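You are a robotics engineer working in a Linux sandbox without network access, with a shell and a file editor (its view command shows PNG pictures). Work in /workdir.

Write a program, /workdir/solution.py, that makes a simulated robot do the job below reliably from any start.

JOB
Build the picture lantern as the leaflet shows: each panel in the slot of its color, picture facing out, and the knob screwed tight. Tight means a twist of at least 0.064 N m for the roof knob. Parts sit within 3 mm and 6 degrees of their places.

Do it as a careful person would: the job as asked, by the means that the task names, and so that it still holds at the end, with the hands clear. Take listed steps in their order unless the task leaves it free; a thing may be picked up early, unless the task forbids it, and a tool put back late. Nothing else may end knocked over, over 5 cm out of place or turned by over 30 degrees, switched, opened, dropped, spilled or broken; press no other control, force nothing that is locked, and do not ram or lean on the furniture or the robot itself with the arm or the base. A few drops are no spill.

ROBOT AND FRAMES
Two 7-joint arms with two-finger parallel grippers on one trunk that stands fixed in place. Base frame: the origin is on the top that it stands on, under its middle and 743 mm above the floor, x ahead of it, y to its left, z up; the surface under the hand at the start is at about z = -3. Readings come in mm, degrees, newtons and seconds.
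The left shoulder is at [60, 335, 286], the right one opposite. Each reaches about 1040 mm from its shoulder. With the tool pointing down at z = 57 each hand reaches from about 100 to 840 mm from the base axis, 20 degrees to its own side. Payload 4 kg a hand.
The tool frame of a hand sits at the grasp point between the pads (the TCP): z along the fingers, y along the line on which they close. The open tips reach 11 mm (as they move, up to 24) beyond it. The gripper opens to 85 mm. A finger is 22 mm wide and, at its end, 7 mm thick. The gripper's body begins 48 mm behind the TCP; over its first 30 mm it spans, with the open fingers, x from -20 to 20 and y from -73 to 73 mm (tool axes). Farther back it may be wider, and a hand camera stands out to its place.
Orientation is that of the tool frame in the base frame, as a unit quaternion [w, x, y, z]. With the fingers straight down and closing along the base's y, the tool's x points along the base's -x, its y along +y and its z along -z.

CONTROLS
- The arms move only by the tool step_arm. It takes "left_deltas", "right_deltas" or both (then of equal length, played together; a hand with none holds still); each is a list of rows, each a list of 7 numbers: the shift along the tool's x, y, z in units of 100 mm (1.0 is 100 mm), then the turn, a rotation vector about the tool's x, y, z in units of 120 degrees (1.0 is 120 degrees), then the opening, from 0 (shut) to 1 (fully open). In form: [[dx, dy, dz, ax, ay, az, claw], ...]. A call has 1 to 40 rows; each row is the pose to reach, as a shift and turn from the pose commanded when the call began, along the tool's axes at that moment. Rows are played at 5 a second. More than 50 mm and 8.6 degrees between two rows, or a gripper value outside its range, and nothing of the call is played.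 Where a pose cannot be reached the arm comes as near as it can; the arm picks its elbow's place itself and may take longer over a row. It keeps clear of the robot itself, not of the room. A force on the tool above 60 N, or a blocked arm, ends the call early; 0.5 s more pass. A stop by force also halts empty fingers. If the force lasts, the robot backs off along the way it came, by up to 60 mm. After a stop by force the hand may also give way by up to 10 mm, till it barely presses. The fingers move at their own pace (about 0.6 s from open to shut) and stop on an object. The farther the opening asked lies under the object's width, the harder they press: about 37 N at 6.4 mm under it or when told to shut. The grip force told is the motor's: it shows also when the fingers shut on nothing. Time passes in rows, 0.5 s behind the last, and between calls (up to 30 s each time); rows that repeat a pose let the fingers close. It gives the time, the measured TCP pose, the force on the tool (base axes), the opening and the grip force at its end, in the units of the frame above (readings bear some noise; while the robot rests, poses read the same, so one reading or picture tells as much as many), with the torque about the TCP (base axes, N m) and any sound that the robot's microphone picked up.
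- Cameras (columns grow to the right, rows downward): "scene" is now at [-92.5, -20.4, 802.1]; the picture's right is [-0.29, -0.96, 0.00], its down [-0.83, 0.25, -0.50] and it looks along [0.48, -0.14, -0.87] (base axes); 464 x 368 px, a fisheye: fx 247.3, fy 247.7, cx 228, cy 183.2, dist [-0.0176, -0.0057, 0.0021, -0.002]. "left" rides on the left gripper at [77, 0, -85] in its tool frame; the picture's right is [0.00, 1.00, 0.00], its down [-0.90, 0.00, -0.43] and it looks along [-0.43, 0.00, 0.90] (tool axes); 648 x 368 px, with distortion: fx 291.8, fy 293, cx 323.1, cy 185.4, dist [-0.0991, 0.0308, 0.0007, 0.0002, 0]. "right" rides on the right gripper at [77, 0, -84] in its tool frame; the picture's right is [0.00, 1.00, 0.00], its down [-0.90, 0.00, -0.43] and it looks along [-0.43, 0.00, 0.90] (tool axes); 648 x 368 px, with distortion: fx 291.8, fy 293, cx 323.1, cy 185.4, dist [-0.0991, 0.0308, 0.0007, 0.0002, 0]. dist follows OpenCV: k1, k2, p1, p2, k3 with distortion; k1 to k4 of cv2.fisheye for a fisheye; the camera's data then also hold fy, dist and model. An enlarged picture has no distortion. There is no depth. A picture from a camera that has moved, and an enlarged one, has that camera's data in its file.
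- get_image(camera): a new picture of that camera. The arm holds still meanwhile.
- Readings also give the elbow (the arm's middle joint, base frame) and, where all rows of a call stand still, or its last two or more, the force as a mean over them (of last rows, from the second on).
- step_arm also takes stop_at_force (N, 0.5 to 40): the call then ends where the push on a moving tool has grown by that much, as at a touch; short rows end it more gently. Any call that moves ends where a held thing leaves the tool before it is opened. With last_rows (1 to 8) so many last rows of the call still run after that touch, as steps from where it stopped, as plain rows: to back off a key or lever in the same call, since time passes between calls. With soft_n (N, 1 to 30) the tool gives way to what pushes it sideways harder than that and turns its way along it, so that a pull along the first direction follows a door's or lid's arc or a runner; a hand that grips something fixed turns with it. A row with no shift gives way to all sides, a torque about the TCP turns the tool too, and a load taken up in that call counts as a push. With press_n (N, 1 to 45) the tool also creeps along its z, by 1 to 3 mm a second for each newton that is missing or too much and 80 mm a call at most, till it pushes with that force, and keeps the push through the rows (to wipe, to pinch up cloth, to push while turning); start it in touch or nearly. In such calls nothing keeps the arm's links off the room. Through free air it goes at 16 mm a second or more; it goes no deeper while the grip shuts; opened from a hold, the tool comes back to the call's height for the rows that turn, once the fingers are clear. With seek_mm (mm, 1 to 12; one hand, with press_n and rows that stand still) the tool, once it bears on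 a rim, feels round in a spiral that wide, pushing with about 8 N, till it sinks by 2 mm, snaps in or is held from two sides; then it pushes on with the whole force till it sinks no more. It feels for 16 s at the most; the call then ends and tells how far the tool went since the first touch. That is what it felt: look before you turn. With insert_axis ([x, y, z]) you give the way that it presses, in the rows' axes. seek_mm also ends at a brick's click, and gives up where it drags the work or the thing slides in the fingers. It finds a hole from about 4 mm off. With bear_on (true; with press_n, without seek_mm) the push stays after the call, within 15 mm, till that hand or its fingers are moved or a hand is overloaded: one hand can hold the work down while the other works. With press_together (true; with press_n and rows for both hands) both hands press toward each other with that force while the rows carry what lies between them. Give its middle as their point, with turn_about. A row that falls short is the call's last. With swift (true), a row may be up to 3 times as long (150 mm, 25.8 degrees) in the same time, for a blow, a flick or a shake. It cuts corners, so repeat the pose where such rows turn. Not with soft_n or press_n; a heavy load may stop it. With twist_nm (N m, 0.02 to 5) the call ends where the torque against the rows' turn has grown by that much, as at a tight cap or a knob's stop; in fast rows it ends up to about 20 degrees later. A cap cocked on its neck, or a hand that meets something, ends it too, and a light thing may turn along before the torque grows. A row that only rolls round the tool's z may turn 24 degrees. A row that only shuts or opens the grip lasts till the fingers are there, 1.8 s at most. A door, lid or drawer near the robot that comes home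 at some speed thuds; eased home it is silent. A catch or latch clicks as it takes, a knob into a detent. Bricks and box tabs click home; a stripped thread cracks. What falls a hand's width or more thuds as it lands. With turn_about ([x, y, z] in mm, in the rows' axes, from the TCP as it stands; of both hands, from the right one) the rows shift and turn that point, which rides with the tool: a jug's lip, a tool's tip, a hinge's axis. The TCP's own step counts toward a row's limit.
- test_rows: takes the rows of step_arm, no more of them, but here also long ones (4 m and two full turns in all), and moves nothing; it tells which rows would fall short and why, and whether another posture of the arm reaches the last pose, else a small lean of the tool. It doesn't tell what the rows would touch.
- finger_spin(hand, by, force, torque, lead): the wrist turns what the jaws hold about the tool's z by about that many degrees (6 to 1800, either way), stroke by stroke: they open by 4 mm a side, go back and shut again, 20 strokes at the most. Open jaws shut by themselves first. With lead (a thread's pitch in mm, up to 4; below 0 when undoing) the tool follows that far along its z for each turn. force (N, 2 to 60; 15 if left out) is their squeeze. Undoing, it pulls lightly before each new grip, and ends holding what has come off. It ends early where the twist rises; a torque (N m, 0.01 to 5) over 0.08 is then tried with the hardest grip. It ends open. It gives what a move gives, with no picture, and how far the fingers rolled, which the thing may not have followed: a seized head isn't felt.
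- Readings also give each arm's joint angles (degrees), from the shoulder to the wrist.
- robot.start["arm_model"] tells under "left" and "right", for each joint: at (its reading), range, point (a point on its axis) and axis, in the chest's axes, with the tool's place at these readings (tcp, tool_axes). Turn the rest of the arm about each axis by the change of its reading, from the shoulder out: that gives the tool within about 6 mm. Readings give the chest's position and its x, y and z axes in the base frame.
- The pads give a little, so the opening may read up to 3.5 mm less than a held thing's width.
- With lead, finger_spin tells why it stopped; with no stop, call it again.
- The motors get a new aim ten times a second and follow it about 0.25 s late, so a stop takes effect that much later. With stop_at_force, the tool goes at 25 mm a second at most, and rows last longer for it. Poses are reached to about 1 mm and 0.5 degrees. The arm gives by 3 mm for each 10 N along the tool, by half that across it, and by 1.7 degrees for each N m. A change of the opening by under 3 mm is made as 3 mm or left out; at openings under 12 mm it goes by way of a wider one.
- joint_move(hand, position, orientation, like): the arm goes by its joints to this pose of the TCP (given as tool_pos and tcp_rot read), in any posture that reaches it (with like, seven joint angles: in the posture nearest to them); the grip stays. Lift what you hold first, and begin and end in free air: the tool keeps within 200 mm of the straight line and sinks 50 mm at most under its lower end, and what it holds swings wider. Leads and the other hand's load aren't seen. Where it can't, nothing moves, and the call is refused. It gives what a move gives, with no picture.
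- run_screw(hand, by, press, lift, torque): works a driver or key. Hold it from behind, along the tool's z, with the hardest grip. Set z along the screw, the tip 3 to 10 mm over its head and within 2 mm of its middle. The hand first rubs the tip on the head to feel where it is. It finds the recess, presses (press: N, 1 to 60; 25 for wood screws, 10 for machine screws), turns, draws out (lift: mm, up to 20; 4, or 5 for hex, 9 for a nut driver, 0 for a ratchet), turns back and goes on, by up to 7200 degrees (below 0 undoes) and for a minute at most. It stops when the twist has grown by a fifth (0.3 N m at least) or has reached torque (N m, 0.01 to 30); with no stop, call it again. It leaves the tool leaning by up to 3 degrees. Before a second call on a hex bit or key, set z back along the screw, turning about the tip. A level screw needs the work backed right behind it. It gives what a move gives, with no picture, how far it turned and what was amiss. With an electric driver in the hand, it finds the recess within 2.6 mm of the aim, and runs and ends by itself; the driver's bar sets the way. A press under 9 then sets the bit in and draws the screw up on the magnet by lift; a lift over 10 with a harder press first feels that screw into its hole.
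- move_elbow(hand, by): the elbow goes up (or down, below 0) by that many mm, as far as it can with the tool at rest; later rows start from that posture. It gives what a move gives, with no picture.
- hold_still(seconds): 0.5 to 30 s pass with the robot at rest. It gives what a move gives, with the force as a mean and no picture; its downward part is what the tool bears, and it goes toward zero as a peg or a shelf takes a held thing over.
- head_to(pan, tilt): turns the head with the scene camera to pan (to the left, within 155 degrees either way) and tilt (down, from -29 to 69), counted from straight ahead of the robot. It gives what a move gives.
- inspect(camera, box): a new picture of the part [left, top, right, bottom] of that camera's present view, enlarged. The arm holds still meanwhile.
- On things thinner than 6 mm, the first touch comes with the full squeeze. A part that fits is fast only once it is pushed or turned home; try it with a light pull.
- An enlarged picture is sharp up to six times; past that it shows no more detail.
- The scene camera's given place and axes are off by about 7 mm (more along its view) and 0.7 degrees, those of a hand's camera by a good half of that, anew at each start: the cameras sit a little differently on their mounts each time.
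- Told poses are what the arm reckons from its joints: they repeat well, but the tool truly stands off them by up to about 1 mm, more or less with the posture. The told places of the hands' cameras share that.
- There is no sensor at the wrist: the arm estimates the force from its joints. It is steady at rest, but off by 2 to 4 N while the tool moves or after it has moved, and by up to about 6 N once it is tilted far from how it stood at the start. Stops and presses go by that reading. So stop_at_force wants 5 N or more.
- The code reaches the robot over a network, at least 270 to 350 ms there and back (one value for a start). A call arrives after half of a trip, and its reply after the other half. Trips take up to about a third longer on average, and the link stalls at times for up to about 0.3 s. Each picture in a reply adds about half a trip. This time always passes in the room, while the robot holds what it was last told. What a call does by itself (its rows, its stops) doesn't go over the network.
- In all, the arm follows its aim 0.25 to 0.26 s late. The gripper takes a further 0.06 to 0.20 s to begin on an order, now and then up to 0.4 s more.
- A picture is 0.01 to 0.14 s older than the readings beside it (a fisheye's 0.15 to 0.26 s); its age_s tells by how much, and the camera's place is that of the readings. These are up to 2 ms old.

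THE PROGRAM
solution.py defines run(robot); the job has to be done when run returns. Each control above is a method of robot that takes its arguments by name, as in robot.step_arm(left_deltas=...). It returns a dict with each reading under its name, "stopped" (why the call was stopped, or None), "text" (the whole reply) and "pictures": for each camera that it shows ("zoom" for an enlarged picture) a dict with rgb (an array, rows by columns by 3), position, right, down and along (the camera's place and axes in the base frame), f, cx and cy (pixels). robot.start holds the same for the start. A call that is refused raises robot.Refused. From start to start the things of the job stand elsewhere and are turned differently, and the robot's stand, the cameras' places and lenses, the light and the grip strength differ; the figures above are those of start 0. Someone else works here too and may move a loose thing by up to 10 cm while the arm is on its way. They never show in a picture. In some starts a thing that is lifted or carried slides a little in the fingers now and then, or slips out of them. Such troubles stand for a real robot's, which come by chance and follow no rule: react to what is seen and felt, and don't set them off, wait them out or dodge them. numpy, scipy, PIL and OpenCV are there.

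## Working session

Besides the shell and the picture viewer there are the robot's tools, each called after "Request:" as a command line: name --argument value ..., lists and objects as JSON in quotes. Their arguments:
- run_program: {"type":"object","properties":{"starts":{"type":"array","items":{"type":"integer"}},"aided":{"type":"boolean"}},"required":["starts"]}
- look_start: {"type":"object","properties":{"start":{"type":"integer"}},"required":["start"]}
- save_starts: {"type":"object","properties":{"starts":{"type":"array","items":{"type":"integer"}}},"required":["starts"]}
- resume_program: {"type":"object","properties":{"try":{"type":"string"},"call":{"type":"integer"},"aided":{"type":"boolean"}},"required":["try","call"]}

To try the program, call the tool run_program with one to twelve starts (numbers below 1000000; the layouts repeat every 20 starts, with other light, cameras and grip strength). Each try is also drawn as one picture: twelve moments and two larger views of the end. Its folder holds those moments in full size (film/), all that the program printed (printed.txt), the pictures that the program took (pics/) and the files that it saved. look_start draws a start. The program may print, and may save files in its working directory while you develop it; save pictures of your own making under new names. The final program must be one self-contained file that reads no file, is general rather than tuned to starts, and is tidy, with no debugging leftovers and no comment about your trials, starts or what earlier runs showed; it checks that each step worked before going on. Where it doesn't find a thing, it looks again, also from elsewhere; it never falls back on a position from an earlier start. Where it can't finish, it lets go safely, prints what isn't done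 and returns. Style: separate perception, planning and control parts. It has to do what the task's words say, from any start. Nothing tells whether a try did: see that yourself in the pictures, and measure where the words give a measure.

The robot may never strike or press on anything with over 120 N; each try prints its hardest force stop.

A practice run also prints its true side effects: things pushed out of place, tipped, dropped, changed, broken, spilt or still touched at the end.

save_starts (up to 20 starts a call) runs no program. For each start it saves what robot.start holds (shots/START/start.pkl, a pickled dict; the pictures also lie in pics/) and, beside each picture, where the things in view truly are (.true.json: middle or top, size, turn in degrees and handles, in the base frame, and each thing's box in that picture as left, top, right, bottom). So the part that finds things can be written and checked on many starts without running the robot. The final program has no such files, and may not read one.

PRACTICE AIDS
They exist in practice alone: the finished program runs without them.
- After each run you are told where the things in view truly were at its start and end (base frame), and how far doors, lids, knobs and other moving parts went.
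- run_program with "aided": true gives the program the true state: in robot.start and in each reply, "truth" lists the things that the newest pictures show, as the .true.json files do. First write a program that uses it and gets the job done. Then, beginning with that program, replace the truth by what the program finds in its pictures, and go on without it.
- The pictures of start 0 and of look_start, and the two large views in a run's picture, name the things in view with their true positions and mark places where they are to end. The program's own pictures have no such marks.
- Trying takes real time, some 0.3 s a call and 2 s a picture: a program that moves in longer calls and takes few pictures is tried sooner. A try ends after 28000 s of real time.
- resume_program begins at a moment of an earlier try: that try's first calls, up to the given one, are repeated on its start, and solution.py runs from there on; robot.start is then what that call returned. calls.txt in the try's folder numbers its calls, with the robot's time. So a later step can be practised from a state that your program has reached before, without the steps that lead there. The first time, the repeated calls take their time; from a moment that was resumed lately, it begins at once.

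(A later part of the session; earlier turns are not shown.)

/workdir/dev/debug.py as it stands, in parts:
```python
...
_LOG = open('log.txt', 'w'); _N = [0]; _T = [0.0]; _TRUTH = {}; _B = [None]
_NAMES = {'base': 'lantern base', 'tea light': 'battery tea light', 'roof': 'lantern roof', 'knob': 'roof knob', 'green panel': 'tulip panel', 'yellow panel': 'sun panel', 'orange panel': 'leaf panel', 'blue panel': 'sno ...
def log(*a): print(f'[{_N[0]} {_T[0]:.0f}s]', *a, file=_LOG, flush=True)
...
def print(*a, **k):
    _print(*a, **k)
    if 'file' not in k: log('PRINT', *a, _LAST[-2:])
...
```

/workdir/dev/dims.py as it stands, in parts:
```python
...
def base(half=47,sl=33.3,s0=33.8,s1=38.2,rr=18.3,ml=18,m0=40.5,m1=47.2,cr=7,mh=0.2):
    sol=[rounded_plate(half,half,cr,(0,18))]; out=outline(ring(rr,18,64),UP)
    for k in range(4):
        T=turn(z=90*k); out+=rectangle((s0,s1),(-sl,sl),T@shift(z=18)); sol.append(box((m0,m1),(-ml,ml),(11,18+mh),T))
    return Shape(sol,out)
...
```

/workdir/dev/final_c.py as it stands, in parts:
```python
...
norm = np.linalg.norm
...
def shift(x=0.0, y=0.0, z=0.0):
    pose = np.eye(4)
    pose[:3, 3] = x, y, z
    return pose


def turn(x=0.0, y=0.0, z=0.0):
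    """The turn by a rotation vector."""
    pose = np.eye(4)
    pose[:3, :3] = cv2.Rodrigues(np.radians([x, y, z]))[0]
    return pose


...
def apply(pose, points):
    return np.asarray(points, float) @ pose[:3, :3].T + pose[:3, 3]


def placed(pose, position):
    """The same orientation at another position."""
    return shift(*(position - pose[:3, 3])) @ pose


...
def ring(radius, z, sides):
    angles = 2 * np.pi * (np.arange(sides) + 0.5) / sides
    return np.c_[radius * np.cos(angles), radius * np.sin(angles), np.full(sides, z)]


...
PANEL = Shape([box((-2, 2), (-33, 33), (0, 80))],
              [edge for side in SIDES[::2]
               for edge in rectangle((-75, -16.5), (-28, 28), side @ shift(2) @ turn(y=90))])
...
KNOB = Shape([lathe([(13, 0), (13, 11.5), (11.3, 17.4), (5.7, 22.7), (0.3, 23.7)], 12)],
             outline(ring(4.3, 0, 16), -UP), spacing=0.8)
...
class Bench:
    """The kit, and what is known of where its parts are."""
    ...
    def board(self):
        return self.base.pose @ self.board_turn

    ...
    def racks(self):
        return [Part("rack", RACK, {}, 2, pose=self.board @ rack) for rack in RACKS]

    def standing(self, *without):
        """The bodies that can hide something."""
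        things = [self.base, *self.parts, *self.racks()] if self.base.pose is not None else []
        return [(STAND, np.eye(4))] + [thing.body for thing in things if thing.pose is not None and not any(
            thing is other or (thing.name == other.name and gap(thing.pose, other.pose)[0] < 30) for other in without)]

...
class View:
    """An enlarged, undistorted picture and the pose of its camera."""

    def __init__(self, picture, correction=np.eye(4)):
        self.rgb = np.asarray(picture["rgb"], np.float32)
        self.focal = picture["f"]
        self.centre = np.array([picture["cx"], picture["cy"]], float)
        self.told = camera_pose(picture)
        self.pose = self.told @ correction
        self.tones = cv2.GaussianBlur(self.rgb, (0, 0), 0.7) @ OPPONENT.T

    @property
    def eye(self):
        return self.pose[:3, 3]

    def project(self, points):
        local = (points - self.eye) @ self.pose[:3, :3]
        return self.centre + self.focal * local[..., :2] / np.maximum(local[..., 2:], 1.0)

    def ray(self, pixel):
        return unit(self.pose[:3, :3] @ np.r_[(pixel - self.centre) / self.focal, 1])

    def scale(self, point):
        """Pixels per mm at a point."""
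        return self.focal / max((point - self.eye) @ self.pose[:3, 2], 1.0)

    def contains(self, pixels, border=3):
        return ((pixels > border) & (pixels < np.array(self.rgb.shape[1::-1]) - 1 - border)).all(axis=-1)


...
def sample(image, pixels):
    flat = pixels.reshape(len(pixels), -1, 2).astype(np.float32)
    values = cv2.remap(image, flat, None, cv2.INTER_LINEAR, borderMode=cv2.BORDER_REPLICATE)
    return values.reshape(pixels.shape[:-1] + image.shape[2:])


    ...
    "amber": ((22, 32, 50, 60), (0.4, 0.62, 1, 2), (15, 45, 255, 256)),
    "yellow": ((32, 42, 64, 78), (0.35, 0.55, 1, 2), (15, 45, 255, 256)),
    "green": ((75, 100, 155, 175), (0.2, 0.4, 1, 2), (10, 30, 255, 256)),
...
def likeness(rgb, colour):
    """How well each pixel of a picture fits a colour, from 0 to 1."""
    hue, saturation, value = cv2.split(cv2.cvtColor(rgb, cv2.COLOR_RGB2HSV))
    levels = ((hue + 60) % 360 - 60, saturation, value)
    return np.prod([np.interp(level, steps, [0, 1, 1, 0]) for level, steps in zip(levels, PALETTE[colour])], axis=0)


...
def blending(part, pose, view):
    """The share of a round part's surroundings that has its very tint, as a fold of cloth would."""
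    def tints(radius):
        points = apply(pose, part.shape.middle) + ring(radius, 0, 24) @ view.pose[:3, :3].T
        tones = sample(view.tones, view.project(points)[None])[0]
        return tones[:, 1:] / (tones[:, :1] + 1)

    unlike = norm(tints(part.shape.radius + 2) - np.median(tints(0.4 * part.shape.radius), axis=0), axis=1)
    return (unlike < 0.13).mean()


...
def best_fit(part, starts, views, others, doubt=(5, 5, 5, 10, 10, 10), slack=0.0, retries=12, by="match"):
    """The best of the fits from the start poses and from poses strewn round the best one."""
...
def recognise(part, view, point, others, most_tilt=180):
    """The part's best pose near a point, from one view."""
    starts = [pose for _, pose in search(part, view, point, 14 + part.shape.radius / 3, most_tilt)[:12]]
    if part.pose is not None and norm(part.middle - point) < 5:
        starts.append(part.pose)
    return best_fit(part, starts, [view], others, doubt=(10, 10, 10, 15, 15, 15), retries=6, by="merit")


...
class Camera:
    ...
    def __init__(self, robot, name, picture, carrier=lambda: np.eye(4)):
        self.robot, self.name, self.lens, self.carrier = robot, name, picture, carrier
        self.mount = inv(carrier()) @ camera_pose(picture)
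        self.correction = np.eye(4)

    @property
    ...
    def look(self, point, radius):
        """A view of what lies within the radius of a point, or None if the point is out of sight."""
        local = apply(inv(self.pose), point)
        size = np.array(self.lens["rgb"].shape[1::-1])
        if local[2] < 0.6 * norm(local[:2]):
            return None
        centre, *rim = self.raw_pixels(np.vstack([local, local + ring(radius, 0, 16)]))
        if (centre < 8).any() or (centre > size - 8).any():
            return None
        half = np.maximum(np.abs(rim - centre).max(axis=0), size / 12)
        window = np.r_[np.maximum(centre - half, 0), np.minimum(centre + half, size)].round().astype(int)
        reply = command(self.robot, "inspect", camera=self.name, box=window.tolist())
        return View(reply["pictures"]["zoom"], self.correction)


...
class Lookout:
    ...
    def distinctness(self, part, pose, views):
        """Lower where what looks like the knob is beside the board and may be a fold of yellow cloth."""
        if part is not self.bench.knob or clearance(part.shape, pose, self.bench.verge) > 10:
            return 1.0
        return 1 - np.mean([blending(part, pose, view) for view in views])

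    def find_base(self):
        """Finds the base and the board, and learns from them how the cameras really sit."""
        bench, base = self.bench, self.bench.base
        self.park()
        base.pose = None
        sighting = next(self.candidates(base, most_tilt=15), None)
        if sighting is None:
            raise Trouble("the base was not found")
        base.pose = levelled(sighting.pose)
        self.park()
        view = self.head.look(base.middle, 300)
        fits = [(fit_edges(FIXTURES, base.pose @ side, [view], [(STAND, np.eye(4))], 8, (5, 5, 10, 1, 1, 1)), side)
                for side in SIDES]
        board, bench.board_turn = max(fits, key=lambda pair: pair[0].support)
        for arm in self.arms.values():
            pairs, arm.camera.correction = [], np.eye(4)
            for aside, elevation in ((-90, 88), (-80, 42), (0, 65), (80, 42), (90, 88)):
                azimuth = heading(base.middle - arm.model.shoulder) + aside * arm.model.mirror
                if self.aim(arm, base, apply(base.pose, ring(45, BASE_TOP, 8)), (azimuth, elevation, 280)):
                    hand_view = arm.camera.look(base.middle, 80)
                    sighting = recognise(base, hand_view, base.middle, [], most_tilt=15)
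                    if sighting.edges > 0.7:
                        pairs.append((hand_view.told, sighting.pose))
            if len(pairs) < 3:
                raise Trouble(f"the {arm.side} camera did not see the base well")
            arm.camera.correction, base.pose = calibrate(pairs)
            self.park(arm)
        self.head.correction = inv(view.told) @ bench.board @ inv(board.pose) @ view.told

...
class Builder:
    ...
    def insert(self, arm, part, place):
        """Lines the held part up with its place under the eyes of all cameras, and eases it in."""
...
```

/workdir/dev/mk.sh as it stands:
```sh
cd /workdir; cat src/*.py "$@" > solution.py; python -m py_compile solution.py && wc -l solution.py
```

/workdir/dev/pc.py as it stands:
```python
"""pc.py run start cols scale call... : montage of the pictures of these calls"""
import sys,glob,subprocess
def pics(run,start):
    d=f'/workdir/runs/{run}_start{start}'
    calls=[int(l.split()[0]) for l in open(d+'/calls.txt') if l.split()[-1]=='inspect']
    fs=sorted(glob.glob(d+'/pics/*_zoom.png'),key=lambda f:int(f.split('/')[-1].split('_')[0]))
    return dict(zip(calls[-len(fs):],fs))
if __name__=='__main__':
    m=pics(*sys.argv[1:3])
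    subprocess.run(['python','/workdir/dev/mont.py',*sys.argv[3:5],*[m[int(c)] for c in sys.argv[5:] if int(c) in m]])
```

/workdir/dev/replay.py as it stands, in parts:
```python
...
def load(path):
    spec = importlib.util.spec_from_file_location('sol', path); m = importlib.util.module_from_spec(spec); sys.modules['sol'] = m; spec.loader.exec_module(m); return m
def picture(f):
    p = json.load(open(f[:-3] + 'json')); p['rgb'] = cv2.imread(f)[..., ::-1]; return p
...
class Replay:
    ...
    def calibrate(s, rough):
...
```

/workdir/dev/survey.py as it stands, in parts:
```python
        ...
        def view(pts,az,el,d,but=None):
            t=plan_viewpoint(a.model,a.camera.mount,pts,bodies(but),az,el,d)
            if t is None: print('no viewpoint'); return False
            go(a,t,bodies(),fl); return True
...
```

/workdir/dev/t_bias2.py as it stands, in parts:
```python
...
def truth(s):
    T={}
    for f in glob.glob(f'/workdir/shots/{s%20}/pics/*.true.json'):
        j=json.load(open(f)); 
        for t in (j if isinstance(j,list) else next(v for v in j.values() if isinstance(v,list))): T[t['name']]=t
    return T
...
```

```bash
cd /workdir && cat src/20_models.py | sed -n 8,60p; ls runs | sed 's/_start.*//' | uniq -c | awk '$1>=4{printf "%s:%s ",$2,$1}'; nproc; python - <<'E'
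import json
print(json.load(open('shots/95/pics/000_scene.true.json')).__class__)
print(str(json.load(open('shots/95/pics/000_scene.true.json')))[:500])
E
```

```text
BASE_TOP = 18.0
SIDES = [turn(z=90 * k) for k in range(4)]
SLOTS = {"orange": SIDES[0], "blue": SIDES[1], "yellow": SIDES[3], "green": SIDES[2]}  # in the leaflet's order
BASE = Shape(
    [rounded_plate(47, 47, 6.4, (0, BASE_TOP))] + [box((40.6, 47.4), (-18, 18), (11, 18.3), side) for side in SIDES],
    outline(ring(18.6, BASE_TOP, 64), UP)
    + [edge for side in SIDES for edge in rectangle((33.85, 38.2), (-33.2, 33.2), side @ shift(z=BASE_TOP))])
JIG = Shape([box((47.5, 52.5), (-28, 28), (0, 6), side) for side in SIDES], spacing=4)
RACK = Shape([rounded_plate(6.6, 37.6, 3, (0, 10))], rectangle((-2.6, 2.6), (-33.6, 33.6), shift(z=10)))
RACKS = [shift(120, y) for y in (-210, -105, 105, 210)]
BOARD = Shape([box((-70, 170), (-270, 270), (-8, 0))], spacing=8)
FIXTURES = Shape(BOARD.solids + BASE.solids + [Solid(apply(rack, RACK.corners)) for rack in RACKS], spacing=4)
PANEL = Shape([box((-2, 2), (-33, 33), (0, 80))],
              [edge for side in SIDES[::2]
               for edge in rectangle((-75, -16.5), (-28, 28), side @ shift(2) @ turn(y=90))])
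LIGHT = Shape([lathe([(18, 0), (18, 18.3)], 48), lathe([(2.6, 18.3), (4.4, 24.5), (2.9, 31.3), (0.6, 37)], 16)])
ROOF = Shape([square([(29.5, 0), (33.5, 6), (33.5, 9)]), square([(46, 9), (46, 12), (12.7, 29.4)]),
              square([(12.7, 29), (12.7, 44.8)]), lathe([(3.9, 44.8), (3.9, 52), (2.9, 53)], 16)])
KNOB = Shape([lathe([(13, 0), (13, 11.5), (11.3, 17.4), (5.7, 22.7), (0.3, 23.7)], 12)],
             outline(ring(4.3, 0, 16), -UP), spacing=0.8)
KNOB_WIDTH, THREAD_LENGTH, THREAD_PITCH = 25.5, 7.6, 1.25
KNOB_TORQUE = 0.13  # N m; about twice what the job asks for

TABLE = Shape([box((-700, 700), (-900, 900), (-60, -8))], spacing=200)
# Room that is left to whatever stands behind and beside the board.
VERGE = Shape([Solid([(x, y, z) for y in (-450, 450) for x, z in ((176, -8), (335, 272), (700, 272), (700, -8))]),
               box((50, 400), (305, 700), (-8, 115)), box((40, 400), (-700, -300), (-8, 55))], spacing=60)

STAND = Shape([lathe([(54, -10), (54, 70)], 12), box((-115, 82), (-24, 24), (65, 118)),
               Solid(np.vstack([ring(24, 110, 8), ring(24, 700, 8) - [110, 0, 0]]))]
              + [Solid(np.vstack([ring(66, z, 12) + [60, y, 0] for z in (-10, 760)])) for y in (-332, 332)], spacing=12)
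DOWN = turn(y=180)
HANDS = {"left": 1, "right": -1}


def finger_reach(opening):
    """How far the finger tips stand out beyond the TCP."""
    return float(np.interp(opening, [12, 25, 35, 47, 64, 75, 85], [24.6, 24.3, 23.5, 22.0, 18.3, 15.2, 11.5]))


@lru_cache(maxsize=None)
def gripper(opening):
    """The hand in its tool frame, at an opening in whole mm."""
    half, tip = opening / 2, finger_reach(opening)
    solids = [box((-20, 20), (-40, 40), (-85, -48)), box((-52, 92), (-22, 22), (-130, -76)),
              box((0, 76), (-46, 46), (-153, -127)), lathe([(42, -78), (42, -200), (52, -350)], 8)]
    for side in SIDES[::2]:
        links = [(x, y, z) for x in (-20, 20) for y, z in ((half + 1, tip - 40), (half + 24, tip - 40),
                                                             (half + 31, tip - 50), (5, -80), (66, -80), (66, -62))]
        solids += [box((-11, 11), (half, half + 7.5), (tip - 40, tip), side),
                   box((-8, 8), (half + 7, half + 15), (tip - 42, tip - 7), side), Solid(apply(side, links))]
    return Shape(solids, spacing=4)
009:12 016:6 019:10 021:10 023:10 025:10 026:10 027:10 031:10 032:10 034:8 035:10 046:10 047:4 048:10 2
<class 'dict'>
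{'time_s': 0.0, 'things': [{'name': 'tulip panel', 'centre': [390.0, -114.0, 42.0], 'size': [66.0, 4.0, 80.0], 'yaw': -87.0, 'tilt': 3, 'foot_top_z': [2.0, 82.0], 'box': [186, 169, 204, 186]}, {'name': 'sun panel', 'centre': [372.0, 201.0, 42.0], 'size': [66.0, 4.0, 80.0], 'yaw': -87.0, 'tilt': 3, 'foot_top_z': [2.0, 82.0], 'box': [105, 205, 129, 220]}, {'name': 'leaf panel', 'centre': [378.0, 96.0, 42.0], 'size': [66.0, 4.0, 80.0], 'yaw': -87.0, 'tilt': 3, 'foot_top_z': [2.0, 82.0], 'box': [131
```

```bash
cd /workdir && cat > dev/hue.py <<'E'
import sys,os; sys.path.insert(0,'dev')
from replay import *
S = load('dev/final_c.py')
half=int(sys.argv[1]); out={}
runs=[d.split('_start') for d in sorted(os.listdir('runs')) if d[:3] in '019 021 023 025 026 027 031 032 035 046 048'.split()]
seen={}
for r,s in runs: seen[int(s)]=r
for s,r in sorted(seen.items())[half::2]:
    try:
        P=pics(r,s); b=S.Bench()
        t=next(t for f in glob.glob(f'shots/{s%20}/pics/*.true.json') for t in json.load(open(f))['things'] if t['name']=='lantern base')
        rough=S.shift(*t['centre'][:2],2)@S.turn(z=t['yaw']+90); b.base.pose=rough
        pos={c:np.array(json.load(open(P[c][:-3]+'json'))['position']) for c in sorted(P)[:40]}
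        head0=pos[min(pos)]
        hand=[c for c in pos if np.linalg.norm(pos[c]-head0)>20][:10]
        hc=max(c for c in pos if c<hand[0])
        rec=[]
        for c in [hc]+hand:
            v=S.View(picture(P[c]))
            g=S.recognise(b.base,v,b.base.middle,[],most_tilt=15)
            rec.append((c,P[c],g.pose,g.edges))
        out[s]=(r,rec)
    except Exception as e: print(s,r,repr(e))
pickle.dump(out,open(f'dev/hue{half}.pkl','wb')); print(len(out))
E
(OMP_NUM_THREADS=1 timeout 570 python dev/hue.py 0 & OMP_NUM_THREADS=1 timeout 570 python dev/hue.py 1; wait)
```

```text
7 021 StopIteration()
87 046 StopIteration()
44
27 026 StopIteration()
47 027 StopIteration()
67 032 StopIteration()
44
```

```bash
cd /workdir && cat > dev/hue2.py <<'E'
import sys,os; sys.path.insert(0,'dev')
from replay import *
S = load('dev/final_c.py'); b=S.Bench()
D=pickle.load(open('dev/hue0.pkl','rb'))|pickle.load(open('dev/hue1.pkl','rb'))
def hsv(px): 
    h=cv2.cvtColor(np.float32(px)[None],cv2.COLOR_RGB2HSV)[0]; h[:,0]=(h[:,0]+60)%360-60; return h
rows=[]
for s,(r,rec) in sorted(D.items()):
    for cam,part in (('head',rec[:1]),('left',rec[1:6]),('right',rec[6:])):
        acc={k:[] for k in ['board',*b.base.paint]}; per=[]
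        for c,f,pose,e in part:
            if e<0.6: continue
            v=S.View(picture(f))
            px=S.sample(v.rgb,v.project(S.apply(pose,S.ring(67,0,36)))[None])[0]; acc['board']+=list(px); m=np.median(px/px.mean(1,keepdims=True),axis=0); per.append(m)
            for k,p in b.base.paint.items(): acc[k]+=list(S.sample(v.rgb,v.project(S.apply(pose,p))[None])[0])
        if not per: continue
        px=np.array(acc['board']); g=np.median(px/px.mean(1,keepdims=True),axis=0)
        rows.append((s,cam,g,np.ptp(per,axis=0),{k:np.array(acc[k]) for k in b.base.paint}))
pickle.dump(rows,open('dev/hue_rows.pkl','wb'))
G=np.array([r[2] for r in rows]); print(len(rows),'board tint pct',np.percentile(G,[0,5,50,95,100],axis=0).T); ref=np.median(G,axis=0)
print('view spread',np.percentile([r[3] for r in rows if r[1]!='head'],[50,95],axis=0))
for k in b.base.paint:
    raw=np.array([np.median(hsv(r[4][k]),axis=0) for r in rows]); bal=np.array([np.median(hsv(r[4][k]*ref/r[2]),axis=0) for r in rows])
    print(k,'hue raw',np.percentile(raw[:,0],[0,5,50,95,100]),'bal',np.percentile(bal[:,0],[0,5,50,95,100]),'sat',np.percentile(raw[:,1],[0,50,100]),np.percentile(bal[:,1],[0,50,100]))
    if k=='yellow':
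        for i in np.argsort(raw[:,0])[:10]: print('   ',rows[i][:3],raw[i,0].round(1),bal[i,0].round(1))
        for i in np.argsort(bal[:,0])[:6]: print('   b',rows[i][:3],raw[i,0].round(1),bal[i,0].round(1))
E
python dev/hue2.py
```

```text
264 board tint pct [[nan nan nan nan nan]
 [nan nan nan nan nan]
 [nan nan nan nan nan]]
view spread [[nan nan nan]
 [nan nan nan]]
orange hue raw [ 9.03 12.66 19.01 23.56 26.57] bal [nan nan nan nan nan] sat [0.56 0.74 0.88] [nan nan nan]
blue hue raw [205.97 211.32 216.29 221.48 223.91] bal [nan nan nan nan nan] sat [0.53 0.65 0.79] [nan nan nan]
yellow hue raw [39.91 43.54 49.74 56.74 60.  ] bal [nan nan nan nan nan] sat [0.44 0.67 0.83] [nan nan nan]
    (92, 'head', array([1.05, 0.98, 0.97], dtype=float32)) 39.9 nan
    (92, 'right', array([1.03, 0.97, 0.99], dtype=float32)) 40.2 nan
    (92, 'left', array([1.03, 0.97, 1.  ], dtype=float32)) 41.2 nan
    (95, 'left', array([1.07, 0.96, 0.98], dtype=float32)) 41.2 nan
    (56, 'left', array([1.03, 0.97, 1.  ], dtype=float32)) 41.4 nan
    (56, 'right', array([1.01, 0.98, 1.01], dtype=float32)) 42.2 nan
    (56, 'head', array([1.  , 0.98, 1.02], dtype=float32)) 42.4 nan
    (21, 'left', array([1.  , 0.96, 1.04], dtype=float32)) 42.4 nan
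    (21, 'head', array([1.  , 0.97, 1.03], dtype=float32)) 42.7 nan
    (96, 'head', array([1.  , 0.99, 1.02], dtype=float32)) 42.8 nan
   b (63, 'right', array([1.01, 1.  , 0.99], dtype=float32)) 48.9 nan
   b (66, 'left', array([1.04, 0.99, 0.97], dtype=float32)) 50.9 nan
   b (66, 'head', array([1.04, 0.99, 0.97], dtype=float32)) 46.8 nan
   b (65, 'right', array([0.97, 0.99, 1.03], dtype=float32)) 48.5 nan
   b (65, 'left', array([0.97, 0.99, 1.04], dtype=float32)) 50.1 nan
   b (65, 'head', array([0.98, 0.99, 1.02], dtype=float32)) 48.5 nan
green hue raw [103.59 115.85 124.89 133.89 140.2 ] bal [nan nan nan nan nan] sat [0.37 0.49 0.65] [nan nan nan]
brown hue raw [-1.06 10.25 21.74 31.55 39.45] bal [nan nan nan nan nan] sat [0.16 0.34 0.53] [nan nan nan]/workdir/dev/hue2.py:14: RuntimeWarning: invalid value encountered in divide
  px=S.sample(v.rgb,v.project(S.apply(pose,S.ring(67,0,36)))[None])[0]; acc['board']+=list(px); m=np.median(px/px.mean(1,keepdims=True),axis=0); per.append(m)
/workdir/dev/hue2.py:17: RuntimeWarning: invalid value encountered in divide
  px=np.array(acc['board']); g=np.median(px/px.mean(1,keepdims=True),axis=0)
```

```bash
cd /workdir && sed -i 's#px/px.mean(1,keepdims=True)#(px+1)/(px.mean(1,keepdims=True)+1)#g' dev/hue2.py && python dev/hue2.py | sed 's/, dtype=float32//'
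```

```text
264 board tint pct [[0.91 0.94 1.   1.05 1.15]
 [0.95 0.97 1.01 1.05 1.06]
 [0.87 0.94 0.99 1.05 1.08]]
view spread [[0.01 0.   0.01]
 [0.01 0.01 0.01]]
orange hue raw [ 9.03 12.66 19.01 23.56 26.57] bal [10.78 13.44 19.05 23.4  27.09] sat [0.56 0.74 0.88] [0.57 0.74 0.88]
blue hue raw [205.97 211.32 216.29 221.48 223.91] bal [210.95 212.39 216.52 220.3  221.38] sat [0.53 0.65 0.79] [0.56 0.65 0.78]
yellow hue raw [39.91 43.54 49.74 56.74 60.  ] bal [44.41 45.48 49.56 55.44 63.35] sat [0.44 0.67 0.83] [0.43 0.68 0.83]
    (92, 'head', array([1.05, 0.98, 0.97])) 39.9 45.9
    (92, 'right', array([1.03, 0.97, 0.99])) 40.2 45.4
    (92, 'left', array([1.03, 0.97, 1.  ])) 41.2 45.6
    (95, 'left', array([1.07, 0.96, 0.98])) 41.2 52.2
    (56, 'left', array([1.03, 0.97, 1.  ])) 41.4 46.0
    (56, 'right', array([1.01, 0.98, 1.01])) 42.2 46.3
    (56, 'head', array([1.  , 0.98, 1.02])) 42.4 44.9
    (21, 'left', array([1.  , 0.96, 1.04])) 42.4 46.1
    (21, 'head', array([1.  , 0.97, 1.03])) 42.7 45.9
    (96, 'head', array([1.  , 0.99, 1.02])) 42.8 44.5
   b (76, 'head', array([1.  , 1.01, 0.99])) 44.9 44.4
   b (96, 'head', array([1.  , 0.99, 1.02])) 42.8 44.5
   b (21, 'right', array([0.95, 0.97, 1.08])) 44.4 44.6
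   b (26, 'left', array([0.98, 1.04, 0.98])) 48.2 44.9
   b (56, 'head', array([1.  , 0.98, 1.02])) 42.4 44.9
   b (96, 'left', array([0.97, 0.99, 1.04])) 46.0 45.1
green hue raw [103.59 115.85 124.89 133.89 140.2 ] bal [116.47 118.5  125.59 131.97 133.59] sat [0.37 0.49 0.65] [0.39 0.49 0.64]
brown hue raw [-1.06 10.25 21.74 31.55 39.45] bal [14.93 16.58 22.01 26.47 27.57] sat [0.16 0.34 0.53] [0.23 0.34 0.46]
```

```bash
cd /workdir && ls runs/*/fits.pkl | sed 's/_start.*//' | uniq -c | awk '{printf "%s:%s ",$2,$1}'; cat > dev/hue3.py <<'E'
import sys,os; sys.path.insert(0,'dev')
from replay import *
S = load('dev/final_c.py'); b=S.Bench(); parts={p.name:p for p in b.parts}
tint={(r[0],r[1]):r[2] for r in pickle.load(open('dev/hue_rows.pkl','rb'))}
D=pickle.load(open('dev/hue0.pkl','rb'))|pickle.load(open('dev/hue1.pkl','rb'))
rows=[]; done=set()
for f in sorted(glob.glob('runs/*/fits.pkl'))[::-1]:
    r,s=f.split('/')[1].split('_start'); s=int(s)
    if s in done or (s,'head') not in tint: continue
    try: F=pickle.load(open(f,'rb')); P=pics(r,s)
    except Exception as e: continue
    if not any(x['part']=='base' and x['by'] in('find_base','closer_look') for x in F): continue
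    done.add(s)
    for x in F:
        if x['by'] not in ('look_from_two_sides','examine') or x['edges']<0.65 or x['part'] not in parts or x['kw'].get('retries')!=20: continue
        p=parts[x['part']]
        for c,pose in x['views']:
            v=S.View(picture(P[c])); v.pose=pose
            if np.linalg.norm(v.told[:3,3]-pose[:3,3])>20: continue
            cam='head' if pose[2,3]>700 else 'left' if x['pose'][1,3]>0 else 'right'
            if (s,cam) not in tint or abs(x['pose'][1,3])<40: continue
            rows.append((s,cam,p.name,tint[s,cam],{k:S.sample(v.rgb,v.project(S.apply(x['pose'],q))[None])[0] for k,q in p.paint.items()}))
print(len(done),len(rows)); pickle.dump(rows,open('dev/hue_parts.pkl','wb'))
E
python dev/hue3.py; cat > dev/hue4.py <<'E'
import sys,os; sys.path.insert(0,'dev')
from replay import *
S = load(sys.argv[1]); b=S.Bench()
rows=pickle.load(open('dev/hue_parts.pkl','rb'))
def hsv(px): 
    h=cv2.cvtColor(np.float32(px)[None],cv2.COLOR_RGB2HSV)[0]; h[:,0]=(h[:,0]+60)%360-60; return h
np.set_printoptions(precision=2)
for p in b.parts:
    R=[r for r in rows if r[2]==p.name]
    for k in p.paint:
        raw=np.array([np.median(hsv(r[4][k]),axis=0) for r in R]); bal=np.array([np.median(hsv(r[4][k]/r[3]),axis=0) for r in R])
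        lr=[S.likeness(r[4][k][None],k).mean() for r in R]; lb=[S.likeness(np.minimum(r[4][k]/r[3],255)[None],k).mean() for r in R]
        print(p.name[:6],k,len(R),'hue',np.percentile(raw[:,0],[0,50,100]).round(),np.percentile(bal[:,0],[0,50,100]).round(),'sat',np.percentile(raw[:,1],[0,50,100]),np.percentile(bal[:,1],[0,50,100]),'like',np.percentile(lr,[0,10]),np.percentile(lb,[0,10]))
E
python dev/hue4.py dev/final_c.py
```

```text
runs/019:9 runs/021:10 runs/022:1 runs/023:10 runs/024:2 runs/025:10 runs/026:10 runs/027:10 runs/031:10 runs/033:2 runs/034:8 runs/043:1 runs/044:1 runs/045:1 runs/046:10 runs/047:4 0 0Traceback (most recent call last):
  File "/workdir/dev/hue4.py", line 13, in <module>
    print(p.name[:6],k,len(R),'hue',np.percentile(raw[:,0],[0,50,100]).round(),np.percentile(bal[:,0],[0,50,100]).round(),'sat',np.percentile(raw[:,1],[0,50,100]),np.percentile(bal[:,1],[0,50,100]),'like',np.percentile(lr,[0,10]),np.percentile(lb,[0,10]))
                                                  ~~~^^^^^
IndexError: too many indices for array: array is 1-dimensional, but 2 were indexed
```

```bash
cd /workdir && python - <<'E'
import pickle,collections
for f in ('046_start90','025_start40','019_start10'):
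    try:
        F=pickle.load(open(f'runs/{f}/fits.pkl','rb')); print(f,collections.Counter((x['by'],x['kw'].get('retries')) for x in F))
    except Exception as e: print(f,repr(e))
E
```

```text
046_start90 Counter({('measure', 4): 55, ('measure', None): 55, ('recognise', 6): 40, ('has_moved', 2): 21, ('follow_base', None): 7, ('look_from_two_sides', 20): 7, ('confirm', 4): 7, ('look_in_racks', None): 4})
025_start40 FileNotFoundError(2, 'No such file or directory')
019_start10 Counter({('measure', 4): 52, ('measure', None): 52, ('recognise', 6): 47, ('look_in_racks', None): 14, ('take_stock', None): 7, ('examine', 20): 7, ('confirm', 4): 7})
```

```bash
cd /workdir && sed -i "/if not any(x\['part'\]=='base'/d" dev/hue3.py && python dev/hue3.py && python dev/hue4.py dev/final_c.py
```

```text
63 926
tea li amber 148 hue [27. 36. 49.] [27. 35. 43.] sat [0.53 0.66 0.78] [0.52 0.65 0.78] like [0.49 0.69] [0.54 0.82]
tea li white 148 hue [-36.  49. 279.] [-53.  28. 282.] sat [0.   0.08 0.24] [0.01 0.06 0.19] like [0.41 0.72] [0.44 0.74]
orange orange 126 hue [10. 20. 27.] [10. 19. 25.] sat [0.41 0.74 0.96] [0.43 0.73 0.96] like [0.33 0.54] [0.34 0.54]
orange beige 126 hue [13. 40. 78.] [16. 36. 42.] sat [0.06 0.21 0.36] [0.1  0.21 0.34] like [1. 1.] [1. 1.]
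blue p blue 134 hue [126. 217. 227.] [212. 218. 224.] sat [0.32 0.51 0.71] [0.29 0.51 0.71] like [0.29 0.54] [0.35 0.54]
blue p beige 134 hue [ 16.  39. 120.] [30. 36. 43.] sat [0.07 0.25 0.37] [0.07 0.23 0.37] like [0.97 1.  ] [0.91 1.  ]
yellow yellow 134 hue [37. 45. 55.] [38. 44. 51.] sat [0.46 0.75 0.94] [0.47 0.75 0.94] like [0.43 0.61] [0.56 0.72]
yellow beige 134 hue [16. 39. 69.] [29. 35. 43.] sat [0.05 0.24 0.39] [0.06 0.24 0.35] like [0.67 1.  ] [0.67 1.  ]
green  green 90 hue [ 53. 115. 129.] [ 24. 117. 128.] sat [0.16 0.47 0.61] [0.1  0.46 0.6 ] like [0.   0.54] [0.   0.54]
green  beige 90 hue [12. 41. 72.] [25. 37. 43.] sat [0.12 0.24 0.34] [0.11 0.22 0.28] like [1. 1.] [1. 1.]
roof brown 140 hue [10. 24. 36.] [16. 22. 28.] sat [0.28 0.44 0.64] [0.3  0.44 0.64] like [0.8  0.87] [0.77 0.91]
knob amber 154 hue [30. 39. 51.] [32. 39. 45.] sat [0.6  0.71 0.84] [0.59 0.71 0.83] like [0.69 0.88] [0.74 0.88]
```

```bash
cd /workdir && cp -r src dev/src_048 && python - <<'E'
import sys
sys.path.insert(0,'dev'); from ed import *
sub('30', '''    """An enlarged, undistorted picture and the pose of its camera."""

    def __init__(self, picture, correction=np.eye(4)):
        self.rgb = np.asarray(picture["rgb"], np.float32)
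''', '''    """An enlarged, undistorted picture, freed of its camera's colour cast, and the pose of that camera."""

    def __init__(self, picture, correction=np.eye(4), cast=np.ones(3)):
        self.rgb = np.minimum(picture["rgb"] / cast, 255).astype(np.float32)
''')
sub('40', '"yellow": ((32, 42, 64, 78)', '"yellow": ((29, 38, 60, 74)')
sub('40', '''    """The share of a round part's surroundings that has its very tint, as a fold of cloth would."""
    def tints(radius):
        points = apply(pose, part.shape.middle) + ring(radius, 0, 24) @ view.pose[:3, :3].T
        tones = sample(view.tones, view.project(points)[None])[0]
        return tones[:, 1:] / (tones[:, :1] + 1)

    unlike = norm(tints(part.shape.radius + 2) - np.median(tints(0.4 * part.shape.radius), axis=0), axis=1)
    return (unlike < 0.13).mean()
''', '''    """The share of a panel's pane or a round part's surroundings that has the part's own tint, as cloth would."""
    def tints(points):
        tones = sample(view.tones, view.project(points)[None])[0]
        return tones[:, 1:] / (tones[:, :1] + 1)

    if part.shape is PANEL:
        own, beside = (apply(pose, points) for points in part.paint.values())
    else:
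        own, beside = (apply(pose, part.shape.middle) + ring(radius, 0, 24) @ view.pose[:3, :3].T
                       for radius in (0.4 * part.shape.radius, part.shape.radius + 2))
    return (norm(tints(beside) - np.median(tints(own), axis=0), axis=1) < 0.13).mean()
''')
sub('50', '''        self.correction = np.eye(4)
''', '''        self.correction, self.cast = np.eye(4), np.ones(3)
''')
sub('50', '''        return View(reply["pictures"]["zoom"], self.correction)
''', '''        return View(reply["pictures"]["zoom"], self.correction, self.cast)

    def balance(self, view, base):
        """Learns the colour cast from the grey board round the base's pose, in one of this camera's views."""
        colours = sample(view.rgb, view.project(apply(base, ring(67, 0, 36)))[None])[0] + 1
        self.cast = self.cast * np.median(colours / colours.mean(axis=1, keepdims=True), axis=0)
''')
sub('80', '''        """Lower where what looks like the knob is beside the board and may be a fold of yellow cloth."""
        if part is not self.bench.knob or clearance''', '''        """Lower where what looks like the knob or a panel is beside the board and may be a fold of cloth."""
        if part.shape not in (KNOB, PANEL) or clearance''')
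sub('80', '''learns from them how the cameras really sit."""''', '''learns from them how the cameras really sit and see."""''')
sub('80', '''pair[0].support)
''', '''pair[0].support)
        self.head.balance(view, board.pose)
''')
sub('80', '''                        pairs.append((hand_view.told, sighting.pose))
''', '''                        pairs.append((hand_view.told, sighting.pose))
                        arm.camera.balance(hand_view, sighting.pose)
''')
E
grep -n "^class Shape" -B2 -A6 src/10_geometry.py; cat src/*.py > dev/new.py; cat > dev/t95.py <<'E'
import sys; sys.path.insert(0,'dev')
from replay import *
S = load('dev/new.py'); R = Replay(S, '048', 95); b = R.bench
R.calibrate(S.shift(266,-16,2) @ S.turn(z=3))
tint={(r[0],r[1]):r[2] for r in pickle.load(open('dev/hue_rows.pkl','rb'))}
cams={'head':R.L.head,'left':R.arms['left'].camera,'right':R.arms['right'].camera}
def V(c,cam): return S.View(picture(R.P[c]), cams[cam].correction, tint[95,cam])
p = b.panels[2]
hv = V(198,'head')
starts=[rack.pose @ S.shift(z=5) @ S.turn(y=d) @ S.shift(z=-5) for rack in b.racks() for d in (-6,0,4)]
g = S.best_fit(p, starts, [hv], b.standing(p), doubt=(2,2,1,1,6,1)); p.pose=g.pose
print('head', g.edges, g.paint, p.middle, S.blending(p,g.pose,hv))
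vs=[V(c,'left') for c in (193,195)]
st=[p.pose]+[S.recognise(p,v,p.middle,b.standing(p)).pose for v in vs]
g=S.best_fit(p,st,vs,b.standing(p),slack=0.2,retries=20,by='merit')
print(g.edges,g.paint,g.exposure,g.merit,[S.blending(p,g.pose,v) for v in vs])
for hc,cs in ((216,(219,222)),(231,(233,235)),(304,(306,308))):
    hv=V(hc,'head'); ray=hv.ray(np.array(hv.rgb.shape[1::-1])/2); pt=hv.eye+ray*(16-hv.eye[2])/ray[2]
    p.pose=None; g=S.recognise(p,hv,pt,b.standing(p)); p.pose=g.pose
    print(hc,'head',p.middle,round(g.match,2),'distinct',R.L.distinctness(p,g.pose,[hv]))
    vs=[V(c,'right') for c in cs]
    st=[p.pose]+[S.recognise(p,v,p.middle,b.standing(p)).pose for v in vs]
    g=S.best_fit(p,st,vs,b.standing(p),slack=0.2,retries=20,by='merit')
    print('   hands',S.apply(g.pose,p.shape.middle),round(g.merit,2),'distinct',R.L.distinctness(p,g.pose,vs))
px=S.sample(V(198,'head').rgb,np.array([[[200,100],[250,150.],[100,400]]])); print('table',cv2.cvtColor(px,cv2.COLOR_RGB2HSV)[0].ravel())
E
python dev/t95.py
```

```text
186-
187-
188:class Shape:
189-    """Convex bodies and drawn outlines, with points spread along all their edges."""
190-
191-    def __init__(self, solids, outlines=(), spacing=1.5):
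192-        self.solids = solids
193-        corners = np.vstack([solid.corners for solid in solids])
194-        hull = ConvexHull(corners)
head 0.8011417104274383 0.9027854102720462 [370.46 201.74  41.06] 0.0
0.7846052805506863 0.9153180467464654 0.8066304959607027 0.7513843267056516 [0.0, 0.0]
216 head [ 499.52 -365.51   14.42] 0.81 distinct 0.41666666666666663
   hands [ 504.96 -356.97   25.21] 0.42 distinct 0.29166666666666674
231 head [ 453.01 -370.63   16.27] 0.74 distinct 0.16666666666666663
   hands [ 485.53 -380.03    9.37] 0.38 distinct 0.04166666666666674
304 head [ 459.57 -369.45   16.53] 0.74 distinct 0.08333333333333337
   hands [ 458.   -367.75   22.33] 0.4 distinct 0.20833333333333326
table [ 33.56   0.62 143.31  34.79   0.63 142.35  35.18   0.6  153.89]
```

```bash
cd /workdir && python dev/hue4.py dev/new.py | grep -E "^yellow y"; grep -il "slipped\|has moved" runs/0[2-4]*/printed.txt | while read f; do echo "$(echo $f | cut -d/ -f2): $(sed 's/Trying again: the //' $f | tr '\n' ' ' | cut -c1-110)"; done; python - <<'E'
import pickle,numpy as np
rows=pickle.load(open('dev/hue_rows.pkl','rb'))
for r in sorted(rows,key=lambda r:-np.linalg.norm(r[2]-1))[:10]: print(r[0],r[1],r[2].round(2))
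E
```

```text
yellow yellow 134 hue [37. 45. 55.] [38. 44. 51.] sat [0.46 0.75 0.94] [0.47 0.75 0.94] like [0.55 0.76] [0.58 0.8 ]
021_start16: tea light slipped out of the fingers. CRASH 
022_start7: right hand has no clear way. Lowering the tea light where it is: the tea light slipped out of the fingers. 
023_start17: blue panel slipped out of the fingers. blue panel slipped out of the fingers. rack is not where it was. Loweri
023_start18: roof has moved. knob slipped out of the fingers. 
023_start19: yellow panel did not go in. Lowering the yellow panel where it is: the yellow panel did not go in. roof slippe
023_start2: tea light has moved. green panel does not sit right. 
023_start8: yellow panel slipped out of the fingers. 
025_start23: tea light has moved. 
025_start24: blue panel slipped out of the fingers. 
025_start25: tea light has moved. blue panel slipped out of the fingers. blue panel does not sit right. 
025_start29: right hand fell short. knob slipped out of the fingers. knob has moved. knob has moved. 
025_start30: tea light has moved. 
025_start31: tea light has moved. roof slipped out of the fingers. 
025_start39: tea light has moved. tea light slipped out of the fingers. 
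026_start21: blue panel slipped out of the fingers. left hand did not get hold of the blue panel. left hand did not get hol
026_start37: green panel does not sit right. green panel has moved. green panel has moved. 
027_start21: tea light has moved. 
027_start40: orange panel slipped out of the fingers. 
027_start42: tea light has moved. 
027_start44: tea light slipped out of the fingers. tea light slipped out of the fingers. knob has moved. 
027_start45: roof slipped out of the fingers. roof slipped out of the fingers. 
027_start46: orange panel did not go in. Lowering the orange panel where it is: the orange panel is not where it should be.
027_start49: knob slipped out of the fingers. 
032_start60: tea light has moved. 
032_start62: roof slipped out of the fingers. 
034_start70: blue panel slipped out of the fingers. blue panel slipped out of the fingers. roof slipped out of the fingers.
034_start75: roof has moved. 
035_start78: tea light has moved. knob is not where it should be. 
035_start81: blue panel slipped out of the fingers. blue panel slipped out of the fingers. knob has moved. 
035_start83: knob does not run down its thread. roof is not where it was. roof is not where it was. Lowering the knob where
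035_start85: knob does not run down its thread. roof is not where it was. Lowering the knob where it is: the left hand fell
045_start83: roof slipped out of the fingers. 
046_start59: tea light has moved. 
046_start83: tea light has moved. tea light slipped out of the fingers. 
046_start85: yellow panel slipped out of the fingers. 
048_start96: tea light has moved. 
83 head [1.15 0.98 0.87]
33 left [1.1  0.99 0.91]
77 head [0.91 1.02 1.08]
5 right [1.08 1.01 0.92]
21 right [0.95 0.97 1.08]
34 head [1.04 1.05 0.92]
10 left [1.03 1.05 0.92]
22 left [1.05 1.02 0.92]
25 left [0.92 1.04 1.04]
102 head [0.93 1.01 1.06]
```

```bash
cd /workdir && sh dev/mk.sh dev/debug.py
```

```text
1893 solution.py
```

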